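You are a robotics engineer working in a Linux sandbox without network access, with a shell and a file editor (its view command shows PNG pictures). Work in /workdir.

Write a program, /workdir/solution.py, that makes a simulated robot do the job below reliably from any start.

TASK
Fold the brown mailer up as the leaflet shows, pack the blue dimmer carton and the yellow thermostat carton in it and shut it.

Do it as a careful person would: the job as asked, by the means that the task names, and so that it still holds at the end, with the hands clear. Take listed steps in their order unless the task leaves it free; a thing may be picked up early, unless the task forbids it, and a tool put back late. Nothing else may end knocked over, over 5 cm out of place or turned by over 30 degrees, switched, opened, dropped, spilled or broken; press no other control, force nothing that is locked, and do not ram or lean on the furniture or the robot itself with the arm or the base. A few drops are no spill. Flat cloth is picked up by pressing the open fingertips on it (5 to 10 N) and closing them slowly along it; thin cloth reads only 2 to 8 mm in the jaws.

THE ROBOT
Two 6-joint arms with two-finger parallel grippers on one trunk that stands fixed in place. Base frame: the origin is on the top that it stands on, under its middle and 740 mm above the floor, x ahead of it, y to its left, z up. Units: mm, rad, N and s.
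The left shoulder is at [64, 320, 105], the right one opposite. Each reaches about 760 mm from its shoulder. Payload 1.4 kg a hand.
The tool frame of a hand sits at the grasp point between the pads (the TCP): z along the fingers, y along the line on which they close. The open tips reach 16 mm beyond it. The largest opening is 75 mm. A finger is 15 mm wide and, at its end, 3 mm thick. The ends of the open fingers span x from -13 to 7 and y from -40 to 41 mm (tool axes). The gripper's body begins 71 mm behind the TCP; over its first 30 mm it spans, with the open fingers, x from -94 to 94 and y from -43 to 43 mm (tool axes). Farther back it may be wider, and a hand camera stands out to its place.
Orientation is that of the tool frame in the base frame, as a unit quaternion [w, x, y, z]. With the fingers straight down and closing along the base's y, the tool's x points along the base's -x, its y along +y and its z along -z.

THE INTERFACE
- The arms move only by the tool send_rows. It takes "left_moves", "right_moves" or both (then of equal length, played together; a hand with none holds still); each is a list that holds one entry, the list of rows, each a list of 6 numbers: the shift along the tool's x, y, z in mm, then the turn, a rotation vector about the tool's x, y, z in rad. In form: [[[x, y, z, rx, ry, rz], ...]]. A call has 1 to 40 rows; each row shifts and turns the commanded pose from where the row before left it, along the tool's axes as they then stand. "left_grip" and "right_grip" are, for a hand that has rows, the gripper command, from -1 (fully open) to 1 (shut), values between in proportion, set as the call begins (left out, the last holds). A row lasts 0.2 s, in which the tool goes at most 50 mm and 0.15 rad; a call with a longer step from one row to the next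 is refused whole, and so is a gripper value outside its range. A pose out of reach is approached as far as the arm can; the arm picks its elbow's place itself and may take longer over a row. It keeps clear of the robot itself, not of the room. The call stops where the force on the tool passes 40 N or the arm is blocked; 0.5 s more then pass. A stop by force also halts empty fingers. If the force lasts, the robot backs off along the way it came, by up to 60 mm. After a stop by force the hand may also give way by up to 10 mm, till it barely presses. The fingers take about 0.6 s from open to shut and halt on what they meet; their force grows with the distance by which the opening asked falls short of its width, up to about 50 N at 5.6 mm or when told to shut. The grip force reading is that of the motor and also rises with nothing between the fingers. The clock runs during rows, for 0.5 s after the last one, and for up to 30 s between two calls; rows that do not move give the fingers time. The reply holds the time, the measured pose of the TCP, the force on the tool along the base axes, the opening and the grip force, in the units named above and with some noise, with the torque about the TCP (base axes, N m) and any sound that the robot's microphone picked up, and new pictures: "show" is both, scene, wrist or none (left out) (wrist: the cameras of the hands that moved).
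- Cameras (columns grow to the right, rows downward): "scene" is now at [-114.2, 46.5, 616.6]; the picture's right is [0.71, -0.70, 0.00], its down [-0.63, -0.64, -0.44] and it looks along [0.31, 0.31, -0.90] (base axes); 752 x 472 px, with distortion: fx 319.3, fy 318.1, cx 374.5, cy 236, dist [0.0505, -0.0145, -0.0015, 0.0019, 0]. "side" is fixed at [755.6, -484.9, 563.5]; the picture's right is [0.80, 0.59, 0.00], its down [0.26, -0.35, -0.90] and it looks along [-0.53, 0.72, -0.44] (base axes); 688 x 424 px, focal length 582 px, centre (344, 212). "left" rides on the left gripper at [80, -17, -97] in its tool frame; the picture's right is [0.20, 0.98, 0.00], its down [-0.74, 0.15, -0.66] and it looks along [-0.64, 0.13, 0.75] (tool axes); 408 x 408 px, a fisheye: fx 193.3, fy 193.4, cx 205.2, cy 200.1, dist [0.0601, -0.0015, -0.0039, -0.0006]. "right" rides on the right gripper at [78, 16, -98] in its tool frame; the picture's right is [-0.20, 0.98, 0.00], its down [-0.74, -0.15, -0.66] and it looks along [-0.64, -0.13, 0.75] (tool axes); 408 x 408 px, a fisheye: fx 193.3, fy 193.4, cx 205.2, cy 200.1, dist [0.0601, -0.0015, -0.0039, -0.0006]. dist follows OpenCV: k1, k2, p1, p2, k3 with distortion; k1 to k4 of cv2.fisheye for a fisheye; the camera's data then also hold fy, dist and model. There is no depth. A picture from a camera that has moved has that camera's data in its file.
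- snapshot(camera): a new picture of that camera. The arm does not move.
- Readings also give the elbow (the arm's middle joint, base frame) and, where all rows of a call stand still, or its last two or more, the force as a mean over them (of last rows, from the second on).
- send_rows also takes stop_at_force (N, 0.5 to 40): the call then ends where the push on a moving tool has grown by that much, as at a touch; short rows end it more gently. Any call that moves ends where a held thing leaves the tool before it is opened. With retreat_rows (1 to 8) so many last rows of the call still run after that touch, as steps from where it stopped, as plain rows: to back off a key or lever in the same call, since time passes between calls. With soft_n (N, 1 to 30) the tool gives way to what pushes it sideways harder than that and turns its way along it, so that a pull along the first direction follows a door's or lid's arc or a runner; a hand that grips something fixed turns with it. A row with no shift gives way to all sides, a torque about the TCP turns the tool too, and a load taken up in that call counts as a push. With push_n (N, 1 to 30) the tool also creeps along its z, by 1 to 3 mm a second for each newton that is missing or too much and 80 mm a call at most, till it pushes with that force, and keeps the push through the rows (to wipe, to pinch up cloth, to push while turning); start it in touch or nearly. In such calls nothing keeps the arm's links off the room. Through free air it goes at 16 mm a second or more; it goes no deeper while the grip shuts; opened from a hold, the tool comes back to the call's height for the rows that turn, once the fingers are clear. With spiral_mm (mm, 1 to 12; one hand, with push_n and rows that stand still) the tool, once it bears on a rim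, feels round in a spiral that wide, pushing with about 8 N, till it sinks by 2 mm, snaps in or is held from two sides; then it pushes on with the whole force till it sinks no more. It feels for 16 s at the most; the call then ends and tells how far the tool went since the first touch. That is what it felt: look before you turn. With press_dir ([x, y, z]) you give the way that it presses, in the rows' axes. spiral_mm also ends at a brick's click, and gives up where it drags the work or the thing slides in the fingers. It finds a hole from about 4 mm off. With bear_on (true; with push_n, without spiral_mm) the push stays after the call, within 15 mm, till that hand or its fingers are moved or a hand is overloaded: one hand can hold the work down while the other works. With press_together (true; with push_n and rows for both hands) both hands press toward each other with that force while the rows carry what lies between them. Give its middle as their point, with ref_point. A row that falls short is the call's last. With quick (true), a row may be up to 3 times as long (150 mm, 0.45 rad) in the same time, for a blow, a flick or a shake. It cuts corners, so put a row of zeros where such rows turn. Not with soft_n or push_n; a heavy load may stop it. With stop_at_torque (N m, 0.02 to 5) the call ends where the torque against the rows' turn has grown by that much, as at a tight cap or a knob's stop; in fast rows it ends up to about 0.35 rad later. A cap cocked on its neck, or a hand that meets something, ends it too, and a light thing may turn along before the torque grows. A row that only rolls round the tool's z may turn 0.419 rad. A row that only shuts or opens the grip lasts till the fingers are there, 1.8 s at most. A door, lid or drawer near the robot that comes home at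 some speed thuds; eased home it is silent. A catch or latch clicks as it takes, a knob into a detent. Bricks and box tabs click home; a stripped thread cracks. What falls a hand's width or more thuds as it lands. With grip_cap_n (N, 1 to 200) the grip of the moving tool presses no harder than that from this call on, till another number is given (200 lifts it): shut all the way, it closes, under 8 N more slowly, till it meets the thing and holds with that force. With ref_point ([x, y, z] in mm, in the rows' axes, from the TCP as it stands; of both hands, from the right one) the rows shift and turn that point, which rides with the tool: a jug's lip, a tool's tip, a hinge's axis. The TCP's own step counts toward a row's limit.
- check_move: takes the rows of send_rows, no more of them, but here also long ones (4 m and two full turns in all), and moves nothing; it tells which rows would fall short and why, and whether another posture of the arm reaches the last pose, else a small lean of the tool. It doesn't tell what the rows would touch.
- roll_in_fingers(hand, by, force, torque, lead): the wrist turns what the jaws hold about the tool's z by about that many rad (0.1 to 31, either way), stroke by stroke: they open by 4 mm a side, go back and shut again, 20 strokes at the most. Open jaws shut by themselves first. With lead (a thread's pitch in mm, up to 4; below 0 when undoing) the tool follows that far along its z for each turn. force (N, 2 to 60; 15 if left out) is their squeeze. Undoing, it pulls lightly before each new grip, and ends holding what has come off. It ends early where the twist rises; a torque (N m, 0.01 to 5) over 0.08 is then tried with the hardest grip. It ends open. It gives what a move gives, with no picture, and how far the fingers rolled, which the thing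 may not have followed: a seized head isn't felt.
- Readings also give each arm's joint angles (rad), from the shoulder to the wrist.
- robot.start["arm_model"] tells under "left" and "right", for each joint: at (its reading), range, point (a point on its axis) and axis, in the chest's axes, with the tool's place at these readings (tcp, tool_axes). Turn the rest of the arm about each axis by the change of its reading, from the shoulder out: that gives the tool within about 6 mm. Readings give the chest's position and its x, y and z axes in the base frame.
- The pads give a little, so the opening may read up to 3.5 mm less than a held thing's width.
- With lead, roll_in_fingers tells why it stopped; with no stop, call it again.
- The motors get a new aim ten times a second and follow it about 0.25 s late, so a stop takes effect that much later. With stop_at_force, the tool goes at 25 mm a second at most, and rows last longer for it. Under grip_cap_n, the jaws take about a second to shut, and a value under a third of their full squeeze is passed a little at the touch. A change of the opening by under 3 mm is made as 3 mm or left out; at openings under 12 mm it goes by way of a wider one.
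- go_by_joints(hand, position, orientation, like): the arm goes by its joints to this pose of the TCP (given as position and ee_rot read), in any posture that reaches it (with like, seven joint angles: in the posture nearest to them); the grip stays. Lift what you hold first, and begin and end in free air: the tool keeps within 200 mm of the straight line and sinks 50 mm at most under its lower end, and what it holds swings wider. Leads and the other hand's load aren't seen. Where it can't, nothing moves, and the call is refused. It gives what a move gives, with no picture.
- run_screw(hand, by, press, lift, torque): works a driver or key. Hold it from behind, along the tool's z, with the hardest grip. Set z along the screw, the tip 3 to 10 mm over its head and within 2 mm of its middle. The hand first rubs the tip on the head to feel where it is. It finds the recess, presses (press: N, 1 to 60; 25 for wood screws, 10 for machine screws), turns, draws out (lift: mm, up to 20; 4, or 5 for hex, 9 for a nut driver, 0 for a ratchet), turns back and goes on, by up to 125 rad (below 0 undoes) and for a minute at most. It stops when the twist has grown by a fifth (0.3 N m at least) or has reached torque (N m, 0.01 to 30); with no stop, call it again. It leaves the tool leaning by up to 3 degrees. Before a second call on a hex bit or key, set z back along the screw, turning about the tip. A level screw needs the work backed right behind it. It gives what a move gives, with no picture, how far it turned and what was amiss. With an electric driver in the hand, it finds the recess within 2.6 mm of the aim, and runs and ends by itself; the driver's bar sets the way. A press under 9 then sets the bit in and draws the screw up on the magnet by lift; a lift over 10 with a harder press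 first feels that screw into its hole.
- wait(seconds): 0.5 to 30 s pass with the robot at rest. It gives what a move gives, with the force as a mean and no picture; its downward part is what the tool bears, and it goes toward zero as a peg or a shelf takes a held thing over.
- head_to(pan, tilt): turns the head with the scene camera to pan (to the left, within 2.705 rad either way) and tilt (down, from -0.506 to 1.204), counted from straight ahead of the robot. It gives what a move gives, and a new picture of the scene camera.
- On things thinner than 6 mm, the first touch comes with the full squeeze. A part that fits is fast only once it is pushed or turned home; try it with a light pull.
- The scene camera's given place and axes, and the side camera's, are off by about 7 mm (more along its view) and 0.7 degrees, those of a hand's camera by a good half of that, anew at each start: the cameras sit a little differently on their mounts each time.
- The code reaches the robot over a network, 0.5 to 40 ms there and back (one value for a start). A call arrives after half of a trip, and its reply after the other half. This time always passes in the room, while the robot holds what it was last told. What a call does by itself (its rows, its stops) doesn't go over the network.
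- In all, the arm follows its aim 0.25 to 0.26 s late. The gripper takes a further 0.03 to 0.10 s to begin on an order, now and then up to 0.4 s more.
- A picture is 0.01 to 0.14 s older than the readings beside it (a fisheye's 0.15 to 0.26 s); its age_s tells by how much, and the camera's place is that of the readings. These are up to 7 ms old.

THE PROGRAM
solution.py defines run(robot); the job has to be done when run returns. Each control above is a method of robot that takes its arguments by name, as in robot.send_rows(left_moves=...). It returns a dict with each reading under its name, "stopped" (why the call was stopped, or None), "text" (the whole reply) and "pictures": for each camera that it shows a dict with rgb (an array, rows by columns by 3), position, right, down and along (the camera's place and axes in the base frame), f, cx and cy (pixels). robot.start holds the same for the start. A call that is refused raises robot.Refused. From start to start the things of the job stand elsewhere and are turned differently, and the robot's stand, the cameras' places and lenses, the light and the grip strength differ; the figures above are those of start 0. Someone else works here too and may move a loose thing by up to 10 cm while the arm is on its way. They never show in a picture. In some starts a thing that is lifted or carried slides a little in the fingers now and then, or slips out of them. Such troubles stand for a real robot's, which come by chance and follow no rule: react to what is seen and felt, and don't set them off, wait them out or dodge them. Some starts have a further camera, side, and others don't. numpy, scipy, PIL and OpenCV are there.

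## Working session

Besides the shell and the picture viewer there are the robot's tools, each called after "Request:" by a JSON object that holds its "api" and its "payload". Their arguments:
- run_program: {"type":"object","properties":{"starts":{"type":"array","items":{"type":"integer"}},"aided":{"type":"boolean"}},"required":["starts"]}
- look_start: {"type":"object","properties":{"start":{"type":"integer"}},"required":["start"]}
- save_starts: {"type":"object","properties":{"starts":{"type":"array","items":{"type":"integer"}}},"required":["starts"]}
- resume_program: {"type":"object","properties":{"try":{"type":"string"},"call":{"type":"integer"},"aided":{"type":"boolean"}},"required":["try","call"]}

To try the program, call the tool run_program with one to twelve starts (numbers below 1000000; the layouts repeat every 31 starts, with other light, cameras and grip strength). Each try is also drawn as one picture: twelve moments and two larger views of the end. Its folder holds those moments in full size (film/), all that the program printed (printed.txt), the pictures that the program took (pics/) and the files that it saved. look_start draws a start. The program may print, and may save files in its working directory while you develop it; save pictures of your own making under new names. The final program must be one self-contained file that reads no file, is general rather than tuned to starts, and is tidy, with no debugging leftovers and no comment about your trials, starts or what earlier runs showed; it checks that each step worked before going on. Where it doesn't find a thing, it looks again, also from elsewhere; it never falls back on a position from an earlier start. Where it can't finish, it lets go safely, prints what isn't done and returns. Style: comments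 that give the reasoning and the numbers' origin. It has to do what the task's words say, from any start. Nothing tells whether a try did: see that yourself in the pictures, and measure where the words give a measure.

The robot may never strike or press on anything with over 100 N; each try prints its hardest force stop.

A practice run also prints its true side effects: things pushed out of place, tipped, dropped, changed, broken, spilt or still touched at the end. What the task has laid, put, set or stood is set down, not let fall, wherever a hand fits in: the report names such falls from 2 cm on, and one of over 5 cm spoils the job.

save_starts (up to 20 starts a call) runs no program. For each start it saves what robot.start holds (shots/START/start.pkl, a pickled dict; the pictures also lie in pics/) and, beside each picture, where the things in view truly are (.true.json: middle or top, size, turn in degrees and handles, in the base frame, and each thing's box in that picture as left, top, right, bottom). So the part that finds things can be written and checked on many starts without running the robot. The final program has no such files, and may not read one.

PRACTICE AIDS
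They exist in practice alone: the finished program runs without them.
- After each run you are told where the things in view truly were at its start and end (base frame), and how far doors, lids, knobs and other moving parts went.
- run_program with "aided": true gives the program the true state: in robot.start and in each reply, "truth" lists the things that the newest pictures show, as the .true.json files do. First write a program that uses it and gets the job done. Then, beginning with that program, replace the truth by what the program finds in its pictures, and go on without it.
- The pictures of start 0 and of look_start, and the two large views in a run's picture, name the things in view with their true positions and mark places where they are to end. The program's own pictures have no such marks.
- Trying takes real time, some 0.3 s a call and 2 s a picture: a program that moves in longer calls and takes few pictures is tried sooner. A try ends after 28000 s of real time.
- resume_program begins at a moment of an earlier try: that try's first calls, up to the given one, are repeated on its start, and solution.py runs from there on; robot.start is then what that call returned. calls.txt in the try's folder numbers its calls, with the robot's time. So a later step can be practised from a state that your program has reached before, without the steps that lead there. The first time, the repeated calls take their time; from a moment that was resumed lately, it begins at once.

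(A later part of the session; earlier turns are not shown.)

```bash
cd /workdir; cat src/c_arm.py src/e_drag.py
```

```text
# ------------------------------------------------------------------ moving

MOST_LEAN = 20 * RAD


class Arm:
    """One arm. A `pose` is (fingertip middle, tool axes) as they truly lie in the base frame."""

    def __init__(self, name, start):
        self.name, self.side = name, 1 if name == 'right' else -1
        self.shoulder = vec(60, -300 * self.side, 105)
        self.offset = np.zeros(9)              # true less read: six joint angles, the shoulder's place
        self.load = None                       # the carton that it holds
        self.astray = False                    # whether its command is only roughly known
        self.read(start)
        self.command = self.reading
        view = View(start['pictures'][name])
        p, R = self.reading
        self.given_mount = self.mount = (R.T @ view.R, R.T @ (view.t - p))

    def read(self, reply):
        if self.name + '_position' in reply:
            self.reading = (vec(*reply[self.name + '_position']), from_quat(reply[self.name + '_ee_rot']))
            self.force = vec(*reply.get(self.name + '_mean force', reply[self.name + '_wrist_force']))
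            self.opening, self.posture = reply[self.name + '_gripper_width'], reply[self.name + '_joint angles']

    def joints(self, read=None):
        return inverse(*(read or self.reading), self.shoulder)[0]

    def true_tcp(self, q, offset):
        return forward(q + offset[:6], self.shoulder + offset[6:])

    def pose_at(self, q):
        p, R = self.true_tcp(q, self.offset)
        return p + R @ TIP, R

    def pose(self):
        return self.pose_at(self.joints())

    def aim(self):
        return self.pose_at(self.joints(self.command))

    def solve(self, pose):
        """The joint readings that put the hand at a pose, and their room (rad) to the limits;
        200 mm between the hand and the robot's body count as one radian."""
        p, R = pose[0] - pose[1] @ TIP, pose[1]
        q, stretch = inverse(p, R, self.shoulder + self.offset[6:])
        q = q - self.offset[:6]
        return q, min(stretch, self.joint_room(q))

    def nearest(self, pose):
        """The joint readings for a pose. Where the joints lack room for it, the fingertips keep their place and
        the hand leans as little as will do; that lean (rad) is given too."""
        point, R = pose
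        lean = np.zeros(3)
        for _ in range(6):
            q, room = self.solve((point, rot(lean) @ R))
            if room > .02 or np.linalg.norm(lean) > MOST_LEAN:
                break
            slope = vec(*(self.solve((point, rot(lean + e) @ R))[1] - room for e in np.eye(3) * .01)) / .01
            lean += slope * (.03 - room) / (slope @ slope + 1e-3)
        return q, np.linalg.norm(lean) if room > .02 else np.inf

    def joint_room(self, q):
        out = 20 + np.sin(np.cumsum(q[1:4])) @ (264, 252, 74)           # right over the shoulder, the wrist would swing the arm round
        return min((q - JOINT_LOW).min(), (JOINT_HIGH - q).min(), body_gap(q, self.shoulder) / 200, (out - 36) / 200)

    def balls(self, q=None, opening=None):
        q = self.joints() if q is None else q
        balls = arm_balls(q + self.offset[:6], self.shoulder + self.offset[6:], self.opening if opening is None else opening)
        return np.vstack([balls, [*balls[:4, :3].mean(0), 40]]) if self.load else balls

    def room(self, poses):
        return min(self.solve(pose)[1] for pose in poses)

    def loaded(self, pose, force):
        """The pose to command so that the fingertips, at `pose`, press with `force` (N). The joints are
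        springs; across the fingers the hand gives 5 mm for each newton, far too much to leave out."""
        q = self.solve(pose)[0]
        tip = self.pose_at(q)[0]
        torque = np.array([(self.pose_at(q + e)[0] - tip) @ force for e in np.eye(6) * 1e-4]) / 1e-4
        bend = torque / JOINT_STIFFNESS
        # An arm that stays much over 100 mm behind its command counts as blocked.
        return self.pose_at(q + bend * min(1, 85 / (np.linalg.norm(self.pose_at(q + bend)[0] - tip) + 1e-9)))

    def camera_at(self, q, offset):
        p, R = self.true_tcp(q, offset)
        return R @ self.mount[0], p + R @ self.mount[1]


def parked(arm, ahead, aside):
    return vec(ahead, -arm.side * aside, 110), tool(10, -arm.side * 30, 180)


def as_balls(things):
    return np.pad(np.vstack([thing.cloud() for thing in things]), ((0, 0), (0, 1)))


def too_long(a, b):
    return np.linalg.norm(b[0] - a[0]) > 48 or np.linalg.norm(rotvec(a[1].T @ b[1])) > .145


def part_way(a, b, u):
    return a[0] + (b[0] - a[0]) * u, a[1] @ rot(rotvec(a[1].T @ b[1]) * u)


def find_route(arm, first, last, opening, obstacles):
    """Joint angles that lead from first to last clear of the table and of the obstacles (balls), or None.
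    The way keeps 20 mm from everything, but for its ends, which may lie nearer."""
    def clearance(q):
        balls = arm.balls(q, opening)
        return min(gap_between(balls, obstacles), (balls[:, 2] - balls[:, 3]).min() - 3), balls[0, :3]

    ends = [clearance(first), clearance(last)]

    def free(a, b):
        steps = np.linspace(0, 1, int(abs(b - a).max() / .05) + 3)[1:]
        for u in steps[np.argsort(abs(steps - .5))]:
            q = a + (b - a) * u
            gap, tip = clearance(q)
            need = min(20, *(least - 3 + .25 * np.linalg.norm(tip - end) for least, end in ends))
            if gap < need or arm.joint_room(q) < 0 or q[2] < .4:          # under 0.4 the elbow is about to straighten
                return False
        return True

    # Two trees grow from the ends, at random and ever wider, till they meet.
    random, trees = np.random.default_rng(0), ([[first]], [[last]])
    if free(first, last):
        return [last]
    for k in range(400):
        own, other = trees[k % 2], trees[1 - k % 2]
        q = first + (last - first) * random.random() + random.normal(size=6) * min(.15 + k / 200, .7) * vec(1, 1, 1, 1, .6, .6)
        way = min(own, key=lambda way: abs(way[-1] - q).max())
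        q = np.clip(way[-1] + (q - way[-1]) * min(1, .5 / abs(q - way[-1]).max()), JOINT_LOW + .05, JOINT_HIGH - .05)
        if free(way[-1], q):
            own.append(way + [q])
            for rest in sorted(other, key=lambda way: abs(way[-1] - q).max())[:2]:
                if free(q, rest[-1]):
                    way = (own[-1] + rest[::-1])[::1 - k % 2 * 2]
                    short = [first]
                    while len(way) > 1:
                        way = way[next((i for i in range(len(way) - 1, 1, -1) if free(way[0], way[i])), 1):]
                        short.append(way[0])
                    return short[1:]
    return None


class Body:
    """Both arms and the cameras. `things` are what they have to keep clear of; each gives a cloud() of points."""

    rehearses = False

    def __init__(self, robot):
        self.robot, self.things, self.clicks = robot, [], 0
        self.head_shift = np.zeros(6)          # how the head's camera sits off on its mount
        self.last_look = None                  # is called once, when the hands have travelled and are about to touch
        self.left, self.right = self.arms = [Arm(name, robot.start) for name in ('left', 'right')]

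    def take(self, reply):
        for arm in self.arms:
            arm.read(reply)
        self.clicks += (reply.get('heard') or '').count('click')
        return reply

    def other(self, arm):
        return self.left if arm is self.right else self.right

    def balls(self):
        return np.vstack([arm.balls() for arm in self.arms])

    def wait(self, seconds):
        self.take(self.robot.wait(seconds=seconds))

    def move(self, paths, step=25, rest=1, grip=None, **options):
        """Take each arm of `paths` straight through its poses, at `step` mm a row, then stand for `rest` rows."""
        check, self.last_look = self.last_look, None
        if check:
            check()
        paths = {arm: list(p) if isinstance(p, list) else [p] for arm, p in paths.items()}
        legs = max(1, *map(len, paths.values()))
        paths = {arm: ([arm.aim()] + p + (p[-1:] or [arm.aim()]) * legs) for arm, p in paths.items()}
        track = {arm: [] for arm in paths}
        for k in range(legs):
            n = max(max(np.linalg.norm(p[k + 1][0] - p[k][0]) / step,
                        np.linalg.norm(rotvec(p[k][1].T @ p[k + 1][1])) / .11) for p in paths.values())
            for arm, p in paths.items():
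                for u in np.linspace(0, 1, max(1, int(np.ceil(n))) + 1)[1:]:
                    q, lean = arm.nearest(part_way(p[k], p[k + 1], u))
                    if lean > MOST_LEAN and (u == 1 or not track[arm]):
                        raise Trouble(f'the {arm.name} hand cannot reach {p[k + 1][0].round()}')
                    track[arm].append(q if lean <= MOST_LEAN else track[arm][-1])
        self.send(track, rest, grip or {}, options)

    def travel(self, arm, pose, opening):
        """Take an arm through free air to a pose, round whatever is in the way. An opening of None keeps the grip."""
        q, (goal, lean) = arm.joints(arm.command), arm.nearest(pose)
        obstacles = np.vstack([self.other(arm).balls() + (0, 0, 0, 12), as_balls(self.things)])
        route = lean < MOST_LEAN and find_route(arm, q, goal, max(opening or 0, arm.opening), obstacles)
        if not route:
            raise Trouble(f'the {arm.name} hand has no way to {pose[0].round()}')
        track = []
        for corner in route:
            fine = q + (corner - q) * np.linspace(0, 1, 9)[:, None]
            ends = [forward(angles, arm.shoulder) for angles in fine]
            rows = 8 * max(max(np.linalg.norm(b - a) / 30, np.linalg.norm(rotvec(A.T @ B)) / .12)
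                           for (a, A), (b, B) in zip(ends, ends[1:]))
            track += list(q + (corner - q) * np.linspace(0, 1, int(rows) + 2)[1:, None])
            q = corner
        self.send({arm: track}, 1, {} if opening is None else {arm: opening}, {})

    def send(self, track, rest, grip, options):
        for arm, width in grip.items():
            options[arm.name + '_grip'] = float(np.clip(1 - width / 37.5, -1, 1))
        self.play({arm: [forward(q, arm.shoulder) for q in angles + angles[-1:] * rest] for arm, angles in track.items()}, options)

    def anchor(self, arm):
        """Rows count on from the commanded pose, which a stop leaves up to 20 mm and 6 degrees from the one that is read.
        Only go_by_joints sets it outright."""
        with suppress(self.robot.Refused):
            reply = self.robot.go_by_joints(hand=arm.name, position=arm.command[0].tolist(),
                                            orientation=to_quat(arm.command[1]).tolist(), like=list(arm.posture))
            arm.astray = bool(self.take(reply)['stopped'])

    def play(self, track, options, tries=5):
        """Send poses, as the arms read them, as rows."""
        if not tries:
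            raise Trouble('a hand does not get on')
        for arm in track:
            if arm.astray:
                self.anchor(arm)
        track, k = {arm: [arm.command] + poses for arm, poses in track.items()}, 1
        while k < len(next(iter(track.values()))):
            if any(too_long(*poses[k - 1:k + 1]) for poses in track.values()):
                for poses in track.values():
                    poses.insert(k, part_way(*poses[k - 1:k + 1], .5))
            else:
                k += 1
        for first in range(1, k, 40):
            for arm, poses in track.items():
                rows = []
                for p, R in poses[first:first + 40]:
                    p0, R0 = arm.command
                    rows.append(np.r_[R0.T @ (p - p0), rotvec(R0.T @ R)].round(6).tolist())
                    arm.command = (p, R)
                options[arm.name + '_moves'] = [rows]
            try:
                reply = self.take(self.robot.send_rows(**options))
            except self.robot.Refused as refusal:
                reply = {'stopped': str(refusal)}
            if reply['stopped']:
                meant = {arm: track.get(arm) or [arm.command] * k for arm in self.arms}
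                for arm in self.arms:                                     # a stop unloads both arms
                    arm.command, arm.astray = arm.reading, True
                # Card that slides between the fingers counts as lost, though it is meant to slide: take up the push and go on.
                slid = re.search(r'row (\d+).*left the tool', reply['stopped'])
                if not slid or any(arm.load for arm in self.arms):
                    raise Trouble(reply['stopped'])
                row = min(first + int(slid[1]) - 1, k - 1)
                return self.play({arm: [part_way(arm.reading, poses[row], u) for u in (.3, .6, .85)] + poses[row:]
                                  for arm, poses in meant.items()}, options, tries - 1)
            if 'out of reach' in reply['text']:                           # a row that only grazes a limit is left out
                short = re.search(r'row (\d+): .*short by ([\d.]+) mm', reply['text'])
                row = first + int(short[1]) - 1 if short else k
                for arm, poses in track.items():
                    arm.command, arm.astray = poses[row - 1] if short else arm.reading, True
                if not short or float(short[2]) > 15:
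                    raise Trouble('a hand fell short of its way')
                return self.play({arm: poses[row + 2:] for arm, poses in track.items()}, options, tries - 1)

    def holds(self, arm, least=.8):
        """Shut jaws read 0 when they are empty, and 1.9 on one layer of card."""
        return arm.opening > least

    def where(self, arm, expected):
        return arm.pose()[0]

    def touch(self, poses, known=True):
        """Lower hands till they bear on what should lie right under them at `poses`. Where its height is known, correct
        the arms' heights by it: pictures fix the height only to 4 mm, more than the card is thick."""
        def lowered(by):
            return {arm: (p - by * UP, R) for arm, (p, R) in poses.items()}

        self.move(lowered(-8), step=12, rest=0)
        for depth in (10, 16):
            self.move(lowered(depth), step=5, rest=2)
            # A free hand rests within 2 mm of its aim; 4.5 mm above it, it presses with about 5 N.
            landed = [arm for arm in poses if arm.pose()[0][2] - arm.aim()[0][2] > 4.5]
            if len(landed) == len(poses):
                break
        for arm in landed if known else ():
            arm.offset[8] -= arm.pose()[0][2] - poses[arm][0][2]
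        return landed

    def head_view(self, pan=0):
        """A new picture of the head's camera, nearly as far down as it looks."""
        reply = self.take(self.robot.head_to(pan=float(pan), tilt=1.15))
        view = View(reply['pictures']['scene'], np.vstack([self.balls(), MAST, FEET]))
        view.R, view.t = remounted(view.given, self.head_shift)
        return view

    def hand_view(self, arm):
        """A new picture of a hand's camera, placed by the calibrated arm."""
        view = View(self.robot.snapshot(camera=arm.name)['pictures'][arm.name])
        view.R, view.t = arm.camera_at(arm.joints(), arm.offset)
        return view



# ------------------------------------------------------------------ sliding the blank

# Places on the blank (mailer axes) where a fingertip can bear, 25 mm or more from its edge.
PRESS_POINTS = ([vec(x, y, 4) for x in (-55, 0, 55) for y in range(-95, 266, 45)]
                + [vec(s * x, y, 4) for s in (1, -1) for x in (110, 150, 195) for y in (-28, 28)]
                + [vec(s * 110, y, 4) for s in (1, -1) for y in (-88, 88)])
PIVOT = vec(0, 35, 0)                    # about the middle of the blank's area
TOP_FRICTION = .55                       # of card on the top, from the force that makes it slide


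def between(a, b, u):
    """The blank's pose at the part `u` of a slide from a to b: it turns evenly about its middle."""
    yaw = a[2] + wrap(b[2] - a[2]) * u
    middle = placed(a, PIVOT) * (1 - u) + placed(b, PIVOT) * u
    return np.r_[(middle - rot_z(yaw) @ PIVOT)[:2], yaw]


def bearing_pose(arm, point, turn):
    """Fingertips on a point; the camera is `turn` from facing the shoulder. Fingers that lean the way they are pushed dig in
    like a vaulter's pole, so they lean only as far as reach demands: beyond 400 mm the arm is soft enough to give way."""
    out = point - arm.shoulder
    azimuth = np.arctan2(out[1], out[0]) / RAD
    return point, tool(np.clip((np.hypot(*out[:2]) - 380) / 5, -turn / 9, 45), azimuth, azimuth + 180 + arm.side * turn)


def plan_strokes(body, room, points, a, b):
    """Ways in which the hands can each follow one of the blank's points from a to b, the best first: their poses, by arm."""
    options = {arm: [] for arm in body.arms}
    for point in points:
        way = np.array([placed(between(a, b, u), point) for u in np.linspace(0, 1, 7)])
        for arm in body.arms:
            if room.support(way) > 20 and np.linalg.norm((way - arm.shoulder)[:, :2], axis=1).min() > 185:
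                for turn in (-45, 0, 45, 90):
                    path = [bearing_pose(arm, p, turn) for p in way]
                    ease = arm.room(path[::3] + [(p + 45 * UP, R) for p, R in path[::6]])
                    if ease > .06:
                        options[arm].append((min(ease, .2), way, path, [arm.balls(arm.solve(pose)[0], 0) for pose in path[::2]]))
    # Far apart, the fingertips turn the blank without slipping; side by side, the arms do not cross.
    pairs = [(min(l[0], r[0]) * 500 + min(np.linalg.norm(l[1][0] - r[1][0]), 300), l, r)
             for l in options[body.left] for r in options[body.right] if (l[1] - r[1])[:, 1].min() > 40]
    for _, l, r in sorted(pairs, key=lambda pair: -pair[0]):
        if np.linalg.norm(l[1][0] - r[1][0]) > 130 and all(gap_between(*balls) > 30 for balls in zip(l[3], r[3])):
            yield {body.left: l[2], body.right: r[2]}


def stroke(body, _, paths, press=7):
    """Bear on the blank with both shut hands and slide it along their paths."""
    above = {arm: (path[0][0] + 45 * UP, path[0][1]) for arm, path in paths.items()}
    gaps = {arm: gap_between(arm.balls(arm.nearest(pose)[0], 0), body.other(arm).balls()) for arm, pose in above.items()}
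    first = max(gaps, key=gaps.get)
    if gaps[first] < 25 and not body.rehearses:            # each stands where the other has to go
        body.travel(body.other(first), parked(body.other(first), 300, 330), 0)
    for arm in (first, body.other(first)):
        body.travel(arm, above[arm], 0)
    body.touch({arm: path[0] for arm, path in paths.items()})
    pulled = {}
    for arm, path in paths.items():
        moves = np.gradient([p for p, _ in path], axis=0)
        pulls = moves / np.maximum(np.linalg.norm(moves, axis=1), 2)[:, None] * TOP_FRICTION
        pulled[arm] = [arm.loaded(pose, (pull - UP) * press) for pose, pull in zip(path, pulls)]
    body.move(pulled, step=18)
    # The sideways strain is let out first, or the fingers would flick the blank as they leave it.
    ends = {arm: body.where(arm, path[-1][0]) for arm, path in paths.items()}
    body.move({arm: [(ends[arm] + z * UP, path[-1][1]) for z in (0, 45)] for arm, path in paths.items()})
```

```bash
cd /workdir; cat src/f_fold.py
```

```text
# ------------------------------------------------------------------ folding

SET = 25      # rows: held for 5 s, a crease comes to rest at 0.6 of the angle that it was bent to


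class Rehearsal:
    """Stands in for the Body, moves nothing, and notes the worst strain of a step. That is 0 if it can be done as written,
    and 1 if a hand has to lean by 12 degrees, or if hand or card all but touch something or leave the table."""

    rehearses = True

    def __init__(self, body, room, obstacles, limit):
        self.arms, self.other, self.room, self.obstacles, self.limit = body.arms, body.other, room, obstacles, limit
        self.strain, self.clicks, self.poses, self.places, self.openings = 0, 0, {}, {}, {}

    def suffer(self, strain):
        self.strain = max(self.strain, strain)
        if strain > self.limit:
            raise Trouble('no room')

    def gaps(self, points):
        return self.obstacles.query(points, distance_upper_bound=70)[0]

    def lay(self, mailer):
        """The mailer lies there, and the hands are away. The finished box is pressed on near its back wall,
        and work on its lid pushes it back by up to 25 mm."""
        cloud, self.places = mailer.cloud(), {}
        self.suffer((45 - self.room.support([placed(mailer.pose, (0, 62, 0)) if len(mailer.locked) == 2 else cloud.mean(0)])) / 40)
        self.suffer(2.2 - self.gaps(cloud).min() / 12)
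        gaps = cdist(cloud, POSTS[:, :3]) - POSTS[:, 3]
        self.suffer(max(.35 - gaps[:, 0].min() / 80, 1.5 - gaps[cloud[:, 2] > 8].min(initial=99) / 12))

    def move(self, paths, grip=(), **_):
        self.openings.update(grip)
        paths = {arm: poses if isinstance(poses, list) else [poses] for arm, poses in paths.items()}
        for poses in zip(*paths.values()):
            for arm, pose in zip(paths, poses):
                if -1 < pose[0][2] < 5:
                    self.suffer((30 - self.room.support([pose[0]])) / 25)
                last, self.poses[arm] = self.poses.get(arm, pose), pose
                if np.linalg.norm(pose[0] - last[0]) > 70:
                    self.suffer(arm.nearest(part_way(last, pose, .5))[1] / (12 * RAD))
                q, lean = arm.nearest(pose)
                self.suffer(lean / (12 * RAD))
                balls, self.places[arm] = arm.balls(q, self.openings.get(arm) or 0), arm_balls(q, arm.shoulder, self.openings.get(arm) or 0)
                if pose[0][2] > -8:                                       # a pose under the table only stands for a push
                    self.suffer(1 - (self.gaps(balls[:, :3]) - balls[:, 3]).min() / 20)
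            if len(self.places) == 2:                                     # the robot refuses by where it reads its arms to be
                self.suffer((8 - gap_between(*self.places.values())) / 16)

    def travel(self, arm, pose, opening):
        self.poses[arm] = pose
        self.move({arm: pose}, {arm: opening})

    def touch(self, poses, known=True):
        self.move(poses)

    def wait(self, seconds):
        pass

    def holds(self, arm, least=0):
        return True

    def where(self, arm, expected):
        return expected


class Hand:
    """One hand at the mailer. Steps are written in mailer axes; side = -1 mirrors them in X.
    A waypoint is (point, attitude) or (point, attitude, force). The point is that of the trailing fingertip.
    An attitude is (tilt, toward, camera, pitch): the first three as for tool(), and by the pitch the
    fingertips swing away from the camera's side. Where toward is None, or the attitude is given as the tool's axes,
    the point lies midway between the fingertips."""

    def __init__(self, body, arm, mailer, side):
        self.body, self.arm, self.mailer, self.side, self.opening = body, arm, mailer, side, 0

    def partner(self):
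        return Hand(self.body, self.body.other(self.arm), self.mailer, self.side)

    def axes(self):
        return rot_z(self.mailer.pose[2]) @ np.diag([self.side, 1, 1])

    def pose(self, point, attitude, force=None):
        R = attitude
        if isinstance(attitude, tuple):
            tilt, toward, camera, pitch = attitude
            R = tool(tilt, toward or 0, camera) @ rot([0, -pitch * RAD, 0])
            if toward is not None:
                point = point + R[:, 1] * np.sign(R[:2, 1] @ (cosd(toward), sind(toward))) * self.opening / 2
        pose = placed(self.mailer.pose, [0, 0, 0]) + self.axes() @ point, self.axes() @ R * (1, self.side, 1)
        return pose if force is None else self.arm.loaded(pose, self.axes() @ force)

    def miss(self, point, attitude):
        """From a waypoint to where the fingertips are, in mailer axes."""
        expected = self.pose(point, attitude)[0]
        return self.axes().T @ (self.body.where(self.arm, expected) - expected)

    def go(self, *waypoints, opening=None, **options):
        if opening is not None:
            self.opening, options['grip'] = opening, {self.arm: opening}
        self.body.move({self.arm: [self.pose(*w) for w in waypoints]}, **options)

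    def follow(self, *waypoints, **options):
        """Go through waypoints one at a time, and make up at each for what the fingertips fell short by at the last:
        the creases' forces are known only roughly, and the arm is soft. One that is missed by far is tried once more."""
        lag = np.zeros(3)
        for point, attitude, *force in waypoints:
            for _ in range(2):
                self.go((point + lag, attitude, *force), **options)
                miss = self.miss(point, attitude)
                lag -= .8 * miss
                lag *= min(1, 30 / (np.linalg.norm(lag) + 1e-9))
                if np.linalg.norm(miss) < 9:
                    break
        return lag

    def reach(self, point, attitude, opening=0):
        self.opening = opening or 0
        self.body.travel(self.arm, self.pose(point, attitude), opening)

    def touch(self, point, attitude, known=True):
        self.body.touch({self.arm: self.pose(point, attitude)}, known)

    def bear(self, point, attitude, force):
        """Set the fingertips on the card from right above and press on it."""
        self.go((point + 8 * UP, attitude), step=15, rest=0)
        self.go((point, attitude), (point, attitude, force), step=7)

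    def grip(self, point, attitude, what):
        self.go((point, attitude), opening=0, rest=3)
        if not self.body.holds(self.arm):
            raise Trouble(f'the fingers missed the {what}')


def hand_at(body, mailer, side):
    """The hand that works on one side of the mailer, when its lid is away from the robot."""
    return Hand(body, body.arms[side > 0], mailer, side)


class Crease:
    """A level crease, by one of its points and the way in which its panel lies when flat."""

    def __init__(self, point, away, height=MID):
        self.point, self.away = vec(*point, height), vec(*away, 0)

    def ray(self, angle):
        return self.away * cosd(angle) + UP * sind(angle)

    def at(self, angle, radius, outside=0):
        """A point of the panel when it is folded to `angle`, or a point so far off its outer side."""
        return self.point + self.ray(angle) * radius - self.ray(angle + 90) * outside

    def push(self, angle, radius, attitude, force=0, down=0):
        """The waypoint of a fingertip that pushes the panel to `angle`."""
        return self.at(angle, radius, 3), attitude, self.ray(angle + 90) * force - down * UP


def prise(hand, crease, length, angle, ways):
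    """Lift a flap that lies flat by its bare edge, far enough to leave it standing a little open. No fingertip fits under
    the card, so it is pushed against the edge, over thrice as hard as it has to lift, and holds by friction.
    The ways (attitude, opening, push) are tried in turn."""
    def edge(a, push, lift, inward=0):
        return crease.at(a, length + 2 - inward, .5), attitude, crease.ray(a + 90) * lift - crease.ray(a) * push

    before = crease.at(0, length + 14, .5)
    for attitude, opening, push in ways:
        if opening != hand.opening:
            hand.go((before + 25 * UP, attitude), opening=opening, rest=2)
        hand.touch(before, attitude)
        # It slides up to the edge while it bears on the table, so that it meets the edge at its very foot.
        hand.go((before, attitude, -4 * UP), edge(0, 4, -4, 8), edge(0, push, -4), step=8)
        hand.go(*(edge(a, push, 3) for a in np.linspace(0, angle, 4)[1:]), step=14)
        # Had it slipped off, the push would have carried the hand some 4 mm a newton past the edge.
        point, _, force = edge(angle, push, 3)
        ray = point + hand.miss(point, attitude) - crease.point
        held, short = np.linalg.norm(ray) > length - 2 * push, angle * RAD - np.arctan2(ray[2], ray @ crease.away)
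        hand.body.note(f'prised {opening} {held}')
        if held and short > 4 * RAD:
            hand.go((point + crease.ray(angle + 90) * min(1.2 * short * length, 22), attitude, force), step=10)
        back = [edge(angle - 8, 0, 0)] if held else [(edge(min(angle + 15, 42), 0, 0)[0], attitude)]
        hand.go(*back, (edge(angle - 8, 0, 0, -20 - opening / 2)[0], attitude), (before + (8 + opening / 2) * crease.away + 25 * UP, attitude),
                step=20)
        if held:
            return
    raise Trouble('a flap could not be lifted by its edge')


def take_edge(hand, crease, length, attitude, depth, what):
    """Grip a panel whose edge stands off the table. The wide jaws come down round the edge, which may stand up to 30 degrees
    high. The hand cannot lie flatter than 36 degrees, so one finger then goes under the edge and lifts the panel that far."""
    hand.opening = 72
    hand.go((crease.at(0, length + 17) + 60 * UP, attitude), rest=0)
    hand.go((crease.at(0, length + 14) + 50 * UP, attitude), (crease.at(0, length + 16) + 9 * UP, attitude), step=12, rest=0, opening=72)
    hand.go((crease.at(0, length - 16) + 9 * UP, attitude), step=10, rest=0, opening=50)
    hand.go(*((crease.at(a, length - 25), attitude) for a in (12, 24, 36)), (crease.at(36, length - depth), attitude), step=16)
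    hand.body.note('under')
    hand.grip(crease.at(38, length - depth), attitude, what)


def press_over(wall, toward, pitch, tilts):
    """Waypoints that press a wall on to 155 degrees, from where it springs back to upright. From 140 degrees on its
    ears bear on the side flaps, so that takes 30 N; the push is kept so steep that the mailer does not slide."""
    return [wall.push(a, 50, (tilt, toward, 0, pitch), force, down)
            for tilt, (a, force, down) in zip(tilts, ((135, 5, 4), (146, 12, 5), (155, 24, 4)))]


def lid_side(mailer):
    """The walls are raised with the lid to the robot's right (1) or to its left (-1)."""
    return 1 if np.cos(mailer.pose[2]) < 0 else -1


def raise_back_wall(body, mailer):
    """Stand the back wall up, and leave the front wall a little open."""
    side = lid_side(mailer)
    front, back = (Hand(body, arm, mailer, side) for arm in body.arms[::side])
    floor, front_wall, back_wall = Crease((-52, 59), (0, -1)), Crease((-52, -59), (0, -1)), Crease((-15, 59), (0, 1))

    # The back wall's crease is broken first, by lifting the floor. A crease is weaker once it has been bent;
    # lifted from the lid's end, the lid's own crease would give and the wall would never rise.
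    on_wall, steep, upright = vec(-20, 92, 4), (15, -90, 0, 8), (4, 90, 0, 3)
    unbroken = mailer.angles['back'] < 28                             # else an earlier try has got farther
    tilt = mailer.angles['back' if unbroken else 'floor']
    slope = tilt + mailer.angles['front']

    def gripped(angle, tilt=0, radius=30):
        return floor.at(tilt, 118) + front_wall.ray(angle) * radius, (90 - angle, 90, 0, 8)

    waiting = [(vec(0, 220, 150), (25, -90, 0, 15)), (vec(0, 310, 110), (40, -90, 0, 20))]
    back.reach(*((on_wall + 45 * UP, steep) if unbroken else waiting[1]))
    front.reach(*((floor.at(0, 210) + 45 * UP, upright) if slope < 12 else (gripped(slope, tilt, 95)[0], gripped(max(slope, 38))[1], 50)))
    if unbroken:
        back.bear(on_wall, steep, vec(0, -5, -26))
    if unbroken and slope < 12:                                       # the pad of an open finger holds best
        prise(front, floor, 180.3, 39, [((9, 90, 0, 3), opening, push) for opening, push in ((56, 11), (56, 14), (0, 13))])
    # That leaves the front wall's edge in the air. Gripped and brought down again, it holds the mailer.
    # If its own crease has been bent, the floor will not rise with its edge, and is lifted by that grip.
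    stiff = unbroken and mailer.angles['front'] < 12
    if slope >= 38:
        front.go((gripped(slope, tilt)[0] - 25 * front_wall.ray(slope + 90), gripped(slope)[1]), step=15)
        front.grip(*gripped(slope, tilt), 'front wall')
    elif stiff:
        take_edge(front, floor, 180.3, gripped(38)[1], 32, 'front wall')
    else:
        take_edge(front, Crease(floor.at(tilt, 118)[:2], (0, -1), floor.at(tilt, 118)[2]), 62.3, gripped(38)[1], 32, 'front wall')
    tilts = (38, 25, 12) if stiff else (14, 28, 42, 28, 14) if unbroken else (tilt * .66, tilt * .33)
    front.go(*(gripped(40, tilt) for tilt in (*tilts, 0)), (*gripped(40), -5 * UP), step=12)
    if unbroken:
        back.go((on_wall, steep), (on_wall + 60 * UP, steep), *waiting)
    front.go((*gripped(55), vec(0, 8, -20)), step=10)
    body.note('held')

    # The back wall has no free edge: swung up by the tuck, it leaves room under the lid to push the wall itself.
    chain, low = Crease((10, 59), (0, 1)), (52, -90, 0, 14)

    def swung(angle, radius):
        return chain.at(angle, radius), (min(90 - angle, 54), -90, 0, min(14 + angle / 2, 30))

    if mailer.angles['back'] < 30:
        take_edge(back, chain, 232.5, low, 45, 'tuck')
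        back.go(*(swung(a, 187) for a in (50, 65, 80, 95, 80, 65, 50)), step=22, rest=0)
        back.go(swung(48, 186), opening=40, rest=2)
        back.go(swung(46, 265), (vec(10, 305, 110), (48, -90, 0, 25)))
    back.go((vec(5, 295, 50), low), (vec(0, 250, 35), low), (vec(-15, 130, 22), low), (vec(-15, 90, 42), low), back_wall.push(88, 52, low),
            back_wall.push(105, 52, low, 4), opening=0, step=15)
    body.note('pushed')
    front.go((*gripped(35), vec(0, 10, -16)), step=10)                 # ducks under the lid
    back.go(back_wall.push(120, 51, (44, -90, 0, 14), 4, 2), *press_over(back_wall, -90, 14, (36, 30, 26)), step=7, rest=SET)
    body.note('pressed')
    back.go(*(back_wall.push(a, 50, (tilt, -90, 0, 14)) for a, tilt in ((140, 34), (120, 44), (100, 52))),
            (vec(-15, 110, 45), low), (vec(0, 215, 50), low), step=15)
    front.go(gripped(35), step=12, rest=0)
    front.go((front_wall.at(24, 34, 2), gripped(38)[1]), opening=40, rest=1)
    front.go((front_wall.at(28, 85), gripped(38)[1]), (vec(-30, -190, 55), (40, 90, 0, 8)))
    mailer.angles.update(floor=0, back=88, front=24)


def raise_front_wall(body, mailer):
    """Push the front wall over, from under its raised edge. The holder stands on the floor, before the lid."""
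    side = lid_side(mailer)
    hand, holder = (Hand(body, arm, mailer, side) for arm in body.arms[::side])
    wall, low = Crease((-54, -59), (0, -1)), (46, 90, 0, 4)
    on_floor, steep = vec(61, 6, 4), (18, 180, 0, 18)
    hand.reach(wall.at(0, 95) + 35 * UP, low)
    holder.reach(on_floor + vec(10, 0, 70), steep)
    holder.bear(on_floor, steep, vec(0, -3, -25))
    body.note('held')
    hand.go((wall.at(0, 76) + 11 * UP, low), (wall.at(0, 51) + 11 * UP, low), step=10, rest=0)
    # The push is led downward, which keeps the mailer from turning away, and near the edge, which leaves it room to.
    hand.follow(*(wall.push(a, radius, low, force, down) for a, radius, force, down in (
        (40, 52, 3, 0), (60, 53, 5, 1), (80, 54, 5, 2), (100, 54, 5, 2), (120, 55, 5, 2), (137, 55, 6, 1))), step=8)
    hand.go(wall.push(146, 55, (41, 90, 0, 4), 15, 2), wall.push(150, 55, (41, 90, 0, 4), 24, 2), step=8, rest=SET)
    body.note('pressed')
    hand.go(*(wall.push(a, 50, low) for a in (140, 120, 95)), (wall.at(50, 70), low), (wall.at(40, 120), (35, 90, 0, 8)), step=15)
    holder.go((on_floor, steep), (on_floor + vec(10, 0, 70), steep))
    mailer.angles['front'] = 88


def carry(body, mailer, way, arm, side, x):
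    """Take the mailer by its standing front wall and slide it through the poses of a way."""
    hand, wall, angle = Hand(body, arm, mailer, side), Crease((x, -59), (0, -1)), min(mailer.angles['front'], 90)
    attitude = (90 - angle, 90, 0, 15)
    hand.reach(wall.at(angle, 90, 25), attitude, 50)
    hand.go((wall.at(angle, 35, 25), attitude), step=15, rest=0)
    hand.grip(wall.at(angle, 35), attitude, 'front wall')
    path = []
    for mailer.pose in way:
        path.append(hand.pose(wall.at(angle, 35) + 2 * UP, attitude))
    body.move({hand.arm: path}, step=15)
    hand.go((wall.at(angle, 34, 20), attitude), opening=40, rest=2)
    hand.go((wall.at(angle, 90, 20), attitude))
```

```bash
cd /workdir; cat src/g_side.py src/h_pack.py; cat dev/harness.py dev/full.py
```

```text
# ------------------------------------------------------------------ the double side walls

ASTRIDE = (0, None, -90, 15)                                    # a finger on either side of a side wall


@contextmanager
def floor_held(holder):
    """A hand bears on the floor meanwhile. It leans away, since two upright hands need 175 mm between them."""
    point, leaning = vec(-25, -10, 4), (20, 0, -90, 15)
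    holder.reach(point + vec(-10, 0, 85), leaning)
    holder.bear(point, leaning, -25 * UP)
    yield
    holder.go((point, leaning), (point + vec(-10, 0, 85), leaning))


@contextmanager
def walls_drawn(holder):
    """A hand holds both long walls upright meanwhile. At rest they may stand 10 degrees open, and then the ears' corners
    are too high for the side wall to close over. Both far ears fit in one grip, and stroked down they pull the walls in."""
    across = (0, None, -90, 27)
    holder.reach(vec(-90, 4, 115), across, 20)
    holder.go((vec(-90, 4, 74), across), step=15, rest=0)             # the jaws open only inside the far side's inner wall
    holder.go((vec(-99, 4, 72), across), opening=48, rest=1)
    lag = holder.follow((vec(-99, 4, 50), across), (vec(-96, 4, 22), across), step=15)
    holder.go((vec(-91, 4, 22) + lag, across), opening=0, rest=6, grip_cap_n=6)
    holder.body.note('gripped ears')
    holder.go((vec(-91, 4, 2) + lag, across), step=3, rest=2)
    holder.go((vec(-91, 4, -2) + lag, across), opening=0, rest=4, grip_cap_n=200)
    holder.body.note('drawn')
    yield
    holder.go((vec(-95, 4, 14), across), opening=40, rest=2)
    holder.go((vec(-98, 4, 90), across))


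@contextmanager
def wall_held(holder):
    """A hand grips the finished side wall meanwhile, and bears down on it."""
    point, across = vec(-90, -12, 35), (0, None, -90, 32)
    holder.reach(point + 55 * UP, across, 40)
    holder.go((point, across), step=15, rest=0)
    holder.grip(point, across, 'side wall')
    holder.go((point, across, -10 * UP))
    yield
    holder.go((point, across), opening=30, rest=2)
    holder.go((point + 55 * UP, across))


def fold_ears(body, mailer, side):
    """Sweep both ears of one side round past square, so far that they stay within reach of the outer wall."""
    def swept(end, angle, attitude, radius=46, behind=5, force=0):
        # Near the free end, low at first and then rising: else the push tips the wall, and the ear's corner jams on the side flap.
        ray, ahead = vec(cosd(angle), -end * sind(angle), 0), vec(-sind(angle), -end * cosd(angle), 0)
        return vec(90, end * 65, np.interp(angle, (25, 60), (26, 35))) + radius * ray - behind * ahead, attitude, force * ahead

    # The finger always leans 35 degrees or more away from the ear. Pressing the walls has left the ears bent back.
    angles, forces = (0, 25, 50, 75, 100, 125, 148), (1, 2, 4.5, 3.5, 3, 3, 3)
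    front = [(tilt, toward, -90, 0) for tilt, toward in ((48, 125), (49, 135), (50, 150), (50, 167), (48, 178), (47, 178), (47, 178))]
    back = [(50, 180, -90, 0), (50, 179, -91, 0), (49, 170, -98, 0), (48, 157, -106, 0), (46, 143, -114, 0), (44, 128, -115, 0), (44, 118, -115, 0)]
    hand = hand_at(body, mailer, side)
    hand.reach(vec(175, -40, 65), front[1])
    with floor_held(hand.partner()):
        for end, name, attitudes in zip((-1, 1), side_creases(side), (front, back)):
            if mailer.angles[name] < 70:
                first = min(mailer.angles[name], -20)
                hand.go((vec(178, 50 * end, 50), attitudes[0]), swept(end, first, attitudes[0], 80, 22),
                        swept(end, first, attitudes[0], 46, 22), step=20, rest=0)
                # A finger that lags is drawn toward the crease, where it has less leverage and lags still more.
                hand.follow(*(swept(end, a, attitude, force=force) for a, attitude, force in zip(angles, attitudes, forces)), step=10)
                body.wait(2)
                hand.go(swept(end, 105, attitudes[4]), (vec(125, 8 * end, 52), attitudes[3]), (vec(175, 10, 60), back[0]), step=18, rest=0)
                mailer.angles[name] = 82


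def right_walls(body, mailer, side):
    """Push the front and back walls upright again: a crease sticks anywhere within 18 degrees short of its rest."""
    hand, low, ahead = hand_at(body, mailer, side), (50, 180, -90, 0), (40, 130, -90, 0)
    hand.reach(vec(165, 135, 105), low)
    with floor_held(hand.partner()):
        hand.go((vec(112, 135, 105), low), rest=0)
        hand.go((vec(112, 62, 108), low), step=12)
        body.note('back')
        hand.go((vec(112, 110, 105), low), (vec(170, 110, 115), low), (vec(160, -80, 115), ahead), (vec(85, -110, 60), ahead),
                (vec(75, -100, 48), ahead), rest=0)
        hand.go((vec(75, -60, 50), ahead, vec(0, 2, 0)), step=10)
        body.note('front')
        hand.go((vec(80, -95, 52), ahead), (vec(130, -110, 85), ahead), rest=0)
    mailer.angles.update(back=86, front=86)


def crease_side(body, mailer, side):
    """Break the first of the two creases at the top of a side wall. Its spring, and that of the second crease if that is
    left unbroken, is what later drives the tabs into their slots. So the inner wall is gripped right up to it, and bent up."""
    outer, inner, upright = Crease((93.3, -12), (1, 0)), Crease((161, -12), (1, 0)), (4, 180, -90, 3)

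    def gripped(lift, angle, beyond=0):
        return outer.at(lift, 63) + outer.ray(angle) * beyond, (90 - angle, 180, -90, 8)

    hand, slant, names = hand_at(body, mailer, side), (45, 180, -90, 8), side_creases(side)[2:]
    lifted = mailer.angles[names[0]] > 14                             # by an earlier try
    hand.reach(*((*gripped(30, 42, 100), 66) if lifted else (inner.at(0, 85) + 45 * UP, upright)))
    with floor_held(hand.partner()):
        if not lifted:
            if sum(mailer.angles[name] for name in names) < 12:
                prise(hand, inner, 62, 52, [(upright, 0, 11)] * 3)
            # Lifted this far, the outer wall stays 15 to 32 degrees open, so that a finger can get under it, now and later.
            take_edge(hand, inner, 62, gripped(0, 38)[1], 31, 'inner wall')
            hand.go(gripped(20, 38, 35), gripped(40, 44, 35), gripped(67, 67, 35), step=14, rest=10)
            hand.go(gripped(45, 50, 35), gripped(30, 42, 35), step=14, rest=0)
        # The flap now stands by itself, and the jaws open so wide that they slide in without touching it: it would buckle.
        hand.go(gripped(30, 42, 33), opening=60, rest=2)
        for _ in range(3):
            deep, twisted = gripped(30, 42, -3), gripped(26, 76)
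            hand.go(deep, step=10)
            hand.grip(*deep, 'inner wall')
            if hand.miss(*deep) @ outer.ray(42) > 6:                  # the second crease would take the twist
                raise Trouble('the fingers do not get in along the side wall')
            # The crease gives when the hand is some 15 mm off its aim. A grip that reaches over it by 5 mm lifts the outer wall instead.
            hand.go(twisted, step=10, rest=2)
            body.note('half twisted')
            if hand.miss(*twisted) @ outer.ray(130) < 27:
                break
            hand.go(deep, step=12, rest=0)
            hand.go(deep, opening=60, rest=2)
            outer.point[0] += 6
        else:
            raise Trouble('the side wall does not bend at its top')
        hand.go(gripped(22, 95), (*gripped(5, 116), -5 * UP), step=10, rest=12)
        body.note('twisted')
        hand.go(gripped(25, 85), step=12, rest=0)
        hand.go(gripped(25, 80, 20), opening=35, rest=2)
        hand.go(gripped(25, 75, 85))
        # The ears keep the hand from twisting farther; a push does the rest.
        hand.go((vec(215, -12, 85), slant), (vec(195, -12, 54), slant), opening=0, rest=0)
        hand.go(*((vec(x, -12, z), slant, vec(-push, 0, -down)) for x, z, push, down in ((160, 48, 2, 0), (140, 40, 2, 2), (128, 31, 1, 3))),
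                step=8, rest=20)
        body.note('pushed over')
        hand.go((vec(145, -12, 48), slant), (vec(200, -12, 68), slant), step=15)
    mailer.angles.update(zip(names, (22, 42, 42)))


def raise_outer_wall(hand):
    """Push the outer wall up from below; it falls back half way. Pushed higher up while it lies low, its top crease would give.
    The fingertips keep off the table on their way in, where they would dig in."""
    outer, low = Crease((93.3, -15), (1, 0)), (50, 180, -90, 8)
    hand.go(*((outer.at(0, radius) + z * UP, low) for radius, z in ((92, 14), (78, 6), (55, 6))), step=10, rest=0, opening=0)
    hand.go(*(outer.push(a, 52, low, 4) for a in (30, 50, 70, 85)), step=10, rest=8)
    hand.body.note('outer up')
    hand.go(outer.push(60, 52, low), (outer.at(25, 85), low), step=15, rest=0)


def roll_over(hand):
    """One finger keeps the outer wall upright, and the other rolls the inner wall down over the ears. That finger
    stays within 20 mm of the wall's top at first: there the first of the two creases bears much the greater moment."""
    slant = (45, 180, -90, 12)
    hand.go((vec(172, -15, 26), slant), opening=40, rest=2)
    hand.go(*((vec(x, -15, z), slant, vec(-push, 0, 0)) for x, z, push in ((146, 36, 2), (125, 41, 3), (104, 44, 3), (96, 44, 4))), step=10)
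    hand.body.note('up')
    if hand.miss(vec(96, -15, 44), slant)[2] > 15:
        raise Trouble('the fingers have slipped on to the side wall')
    for opening, x, z, tilt, push, down in ((34, 96, 47, 45, 4, 7), (30, 96, 45, 33, 3, 9), (30, 96, 42, 22, 3, 8), (48, 95, 38, 14, 3, 2),
                                            (38, 95, 26, 8, 3, 3), (31, 96, 18, 3, 0, 5), (26, 96, 13, 0, 0, 6)):
        waypoint = vec(x, -15, z), (tilt, 180, -90, 15)
        hand.go((*waypoint, vec(-push, 0, -down)), opening=opening, step=8, rest=2)
        if hand.miss(*waypoint)[2] > 28:
            raise Trouble('the inner wall does not go down')


def latch(hand):
    """Get the inner wall's two tabs into their slots. They drag on the floor and have to lift the wall by 3 mm, against the
    fingers' friction; only a hard pinch at the very foot does that. A light one, stroked down, then draws them in."""
    def at(z):
        return vec(90, -15, z), ASTRIDE

    for _ in range(3):
        hand.go(at(14), step=15, rest=0)
        hand.go(at(14), opening=0, rest=5)
        if hand.arm.opening < 12:                     # three layers of card read 9
            break
        hand.go(at(4), opening=hand.arm.opening + 8, rest=2)
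    hand.go(at(14), opening=0, rest=3, grip_cap_n=7)
    hand.go(at(-8), step=3, rest=2)
    hand.go(at(12), opening=30, rest=2, grip_cap_n=200)
    hand.go(at(85), rest=0)
    hand.go(at(78), opening=0, rest=2)
    hand.go(at(66), (*at(66), -18 * UP), step=5, rest=2)
    hand.go(at(66), at(90), step=15)


def roll_side(body, mailer, side):
    """Roll a side wall over and latch it. It is fast when its tabs click, or when it has stood by itself and is pressed again."""
    outer, top, inner = side_creases(side)[2:]
    hand, clicks = hand_at(body, mailer, side), body.clicks
    standing = mailer.angles[outer] > 78 and mailer.angles[top] + mailer.angles[inner] > 140
    hand.reach(*((vec(86, -15, 90), ASTRIDE, 50) if standing else (vec(210, -15, 35), (48, 180, -90, 10))))
    with (wall_held if mailer.locked else walls_drawn)(hand.partner()):
        if not standing:
            raise_outer_wall(hand)
            roll_over(hand)
        latch(hand)
    mailer.angles.update({outer: 90, top: 90, inner: 90})
    if standing or body.clicks > clicks or body.rehearses:
        mailer.lock(side)


# ------------------------------------------------------------------ packing

PACKING = (0, None, -90, 25)             # pitched, so that the hand's plate clears the standing lid


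def choose_grasp(body, carton):
    """The hand that takes a carton. Close to a shoulder its camera leaves no room to pitch it as for packing; the carton
    is then carried aslant, and swivels level between the pads as it is set down."""
    options = []
    for arm, carton.pose, pitch in product(body.arms, (carton.pose, carton.pose + (0, 0, np.pi)), (25, 12, 0, -12)):
        attitude = (0, None, -90, pitch)
        poses = [Hand(body, arm, carton, 1).pose(z * UP, attitude) for z in (0, 62)]
        joints, leans = zip(*map(arm.nearest, poses))
        gap = min(gap_between(arm.balls(q, 75), body.other(arm).balls()) for q in joints)
        cost = max(leans) - .3 * pitch * RAD - .1 * min(arm.room(poses), .3) + max(0, 60 - gap) / 100
        options.append((cost, arm, carton.pose, attitude))
    _, arm, carton.pose, carton.grasp = min(options, key=lambda option: option[0])
    return Hand(body, arm, carton, 1)


def take_carton(hand, carton):
    """Grip a carton across its width, 2 mm over what it stands on; that is felt, since it tells how low to set it down."""
    body, low, grasp = hand.body, vec(0, 0, carton.foot + 3), carton.grasp
    hand.follow((low + 42 * UP, grasp), step=15)
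    body.touch({hand.arm: hand.pose(low, grasp)}, known=False)
    low = low + hand.miss(low, grasp)[2] * UP
    body.note('landed')
    if low[2] > carton.foot + 15:
        raise Trouble(f'the fingers came down on the {carton.name}')
    hand.go((low + 2 * UP, grasp), rest=0)
    hand.go((low + 2 * UP, grasp), opening=0, rest=7, grip_cap_n=25)
    body.note('gripped')
    if not body.holds(hand.arm, carton.size[0] - 6):
        raise Trouble(f'the fingers missed the {carton.name}')
    hand.arm.load = carton
    hand.go((vec(0, 0, 92 if carton.foot == 3 else 55), grasp), step=15)


def set_down(hand, point, attitude):
    """Lower the hand's carton till it stands at a point, and let go of it."""
    body, carton, low = hand.body, hand.arm.load, point + 5 * UP
    lag = hand.follow((low + 76 * UP, attitude), (low + 28 * UP, attitude), step=15) * (1, 1, 0)
    if hand.miss(low + 28 * UP, attitude)[2] < 11:                    # held lightly, it swivels level
        hand.go((low + lag - 5 * UP, attitude), step=6, rest=3, opening=0, grip_cap_n=8)
    body.note('set')
    if hand.miss(low, attitude)[2] > 14:
        hand.go((low + 85 * UP, attitude), step=15, opening=0, grip_cap_n=25)
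        raise Trouble(f'the {carton.name} does not go down')
    hand.go((low + lag - 2 * UP, attitude), opening=carton.size[0] + 9, rest=4, grip_cap_n=200)
    hand.arm.load = None
    hand.go((low + vec(0, -8, 88), attitude), step=18)

# ================================================================== DEV HARNESS
import pickle, time, traceback
np.set_printoptions(precision=1, suppress=True, linewidth=220)
_OUT = open('out.txt', 'w')
import builtins
def P(*a): builtins.print(*a, file=_OUT, flush=True)
class Spy:
    def __init__(s, robot):
        s._r = robot; s.start = robot.start; s.Refused = robot.Refused; s.T = {}; s.log = []; s.n = 0; s.t = 0; s.body = None; s.tag = ''
        s.note('start', {}, robot.start)
    def note(s, name, k, r):
        s.t = r.get('t', s.t)
        if r.get('truth'):
            s.T = {t['name'].replace('brown mailer ', ''): t for t in r['truth']}
            if 'brown mailer' in s.T: s.M = s.T['brown mailer']
        cm = {a.name: (a.command, a.offset.copy(), a.mount) for a in s.body.arms} if s.body else None
        s.log.append(dict(n=s.n, name=name, tag=s.tag, args={a: b for a, b in k.items() if 'moves' not in a}, reply=dict(r), cmd=cm))
        if r.get('stopped') or 'out of reach' in r.get('text', ''):
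            P(f'  !! call {s.n} {s.tag}:', (r.get('stopped') or [l for l in r['text'].split('\n') if 'reach' in l][0])[:260])
        for l in r.get('text', '').split('\n'):
            if any(w in l for w in ('sound', 'click', 'heard', 'thud')): P(f'  ~~ call {s.n} {s.tag}:', l[:160])
    def __getattr__(s, name):
        def f(**k):
            r = getattr(s._r, name)(**k); s.n += 1; s.note(name, k, r); return r
        return f
    def pose(s): return vec(*s.M['centre'][:2], s.M['yaw'] * RAD)
    def ang(s, n): return s.T[n]['now'] if n in s.T else float('nan')
    def hinges(s):
        sh = lambda n: ''.join(w[0] for w in n.split())
        return ' '.join(f"{sh(n)}={v['now']:.0f}" for n, v in sorted(s.T.items()) if abs(v.get('now', 0)) > 1.5)
    def rep(s, tag, *arms):
        t = f'{s.n} {tag}:'
        if hasattr(s, 'M'):
            m = s.pose(); Rm = rot_z(m[2]); c = vec(m[0], m[1], 0)
            for a in arms:
                p = a.pose()[0]
                t += f" {a.name[0]} {Rm.T @ (p - c)} e{Rm.T @ (p - a.aim()[0])} F{Rm.T @ a.force} w{a.opening:.0f}"
            t += f" | M{s.M['centre'][:2]} {s.M['yaw']} t{s.M['tilt']} " + s.hinges()
        P(t)
def main(f):
    def run(robot):
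        spy = Spy(robot); t0 = time.process_time()
        try: f(spy)
        except Exception as e: P('EXC', ' < '.join(f'{f.name}:{f.lineno}' for f in traceback.extract_tb(e.__traceback__)[:0:-1]), repr(e)[:200])
        P(f'calls {spy.n} t {spy.t} cpu {time.process_time() - t0:.0f}', time.strftime('%H:%M:%S'))
        pickle.dump(spy.log, open('log.pkl', 'wb'))
    return run
# dev hooks for the whole job
import builtins
def print(*a): P('##',*a); builtins.print(*a) if str(a[0]).startswith(('Not done','The mailer is')) else None
SH={'front':'f','back':'b','lid':'l','tuck':'t'}
def short(n): return SH.get(n) or ''.join(w[0] for w in n[:-1].split())+n[-1]
def truth_angles(r):
    out={}
    for n,v in r.T.items():
        if 'now' not in v: continue
        w=n.split(); sd={'right':'+','left':'-'}.get(w[0],''); k=' '.join(w[1:] if sd else w)
        k={'front wall':'front','back wall':'back','tuck flap':'tuck','outer wall':'outer','wall top':'top','inner wall':'inner','lid wing':'wing'}.get(k,k)
        out[k+sd]=v['now']
    return out
def _seen(b,m,doubt,shown):
    r=b.robot; T=truth_angles(r); s=f'{r.n} t{r.t:.0f} seen {m.pose[:2].round()} {wrap(m.pose[2])/RAD:.0f} d{doubt:.3f} s{shown:.2f}'
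    if hasattr(r,'M'): e=m.pose-r.pose(); s+=f" e{e[:2]} {wrap(e[2])/RAD:.1f}"+(f" TILT{r.M['tilt']}" if r.M['tilt']>2 else '')
    import sys
    if sys._getframe(1).f_code.co_name=='look':
        fixed=[n for sd in m.locked for n in side_creases(sd)]
        s+=' '+' '.join(f"{short(n)}{a:.0f}"+(f"({T[n]:.0f})" if n in T and abs(T[n]-a)>4 else '') for n,a in m.angles.items() if n!='floor' and n not in fixed and max(abs(a),abs(T.get(n,0)))>6)
        if m.locked: s+=f' L{sorted(m.locked)}'
    else: s='   '+s
    P(s)
Body.seen=_seen
Body.surveyed=lambda b,S:P('survey',[S.count(a) for a in (None,*b.arms)],*[a.offset/([RAD]*6+[1]*3) for a in b.arms],b.head_shift,((S.poses[-1]-b.robot.pose()+[0,0,np.pi])%[1e9,1e9,2*np.pi]*[0,0,1/RAD]-[0,0,180])[2:] if hasattr(b.robot,'M') else '',(S.poses[-1]-b.robot.pose())[:2] if hasattr(b.robot,'M') else '')
Body.planned=lambda b,step,cost,goal,least:P(f'   plan {step.name}: here {cost:.2f}'+('' if goal is None else f' -> {(goal*[1,1,1/RAD]).round()} {least:.2f}')+f' cpu{time.process_time():.0f}')
def _begin(b,step):
    r=b.robot; r.tag=step.name; P(f'== {r.n} t{r.t:.0f} {step.name} #{len(step.tried_at)}')
    j=r.job; pickle.dump(dict(n=r.n,arms=[(a.offset,a.mount,a.command) for a in b.arms],head=b.head_shift,m=vars(j.mailer),room=vars(j.room),cartons=[vars(c) for c in j.cartons],step=step.name),open(f'state{r.n}.pkl','wb'))
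Body.begin=_begin
def _cs(b,c,exp):
    t=b.robot.T.get(c.name); P(f'   carton {c.colour} {c.pose[:2]} {c.pose[2]/RAD:.0f} foot{c.foot} w{c.size[0]} vs head {(c.pose-exp)*[1,1,1/RAD]}',c.pose[:2]-t['centre'][:2] if t else '')
Body.carton_seen=_cs
NOTES=(); LATEST=1e11
def _note(b,tag,*a):
    r=b.robot
    if r.tag.startswith(NOTES):
        r.rep('      '+tag,*[a for a in b.arms if a.pose()[0][2]<108 or abs(a.pose()[0][1])<300])
Body.note=_note; Rehearsal.note=lambda *a:None
_Job=Job
class Job(_Job):
    def __init__(s,r): P('wall',time.strftime('%H:%M:%S')); assert time.time()<LATEST; super().__init__(r); r.job=s; r.body=s.body
run=main(run)
```

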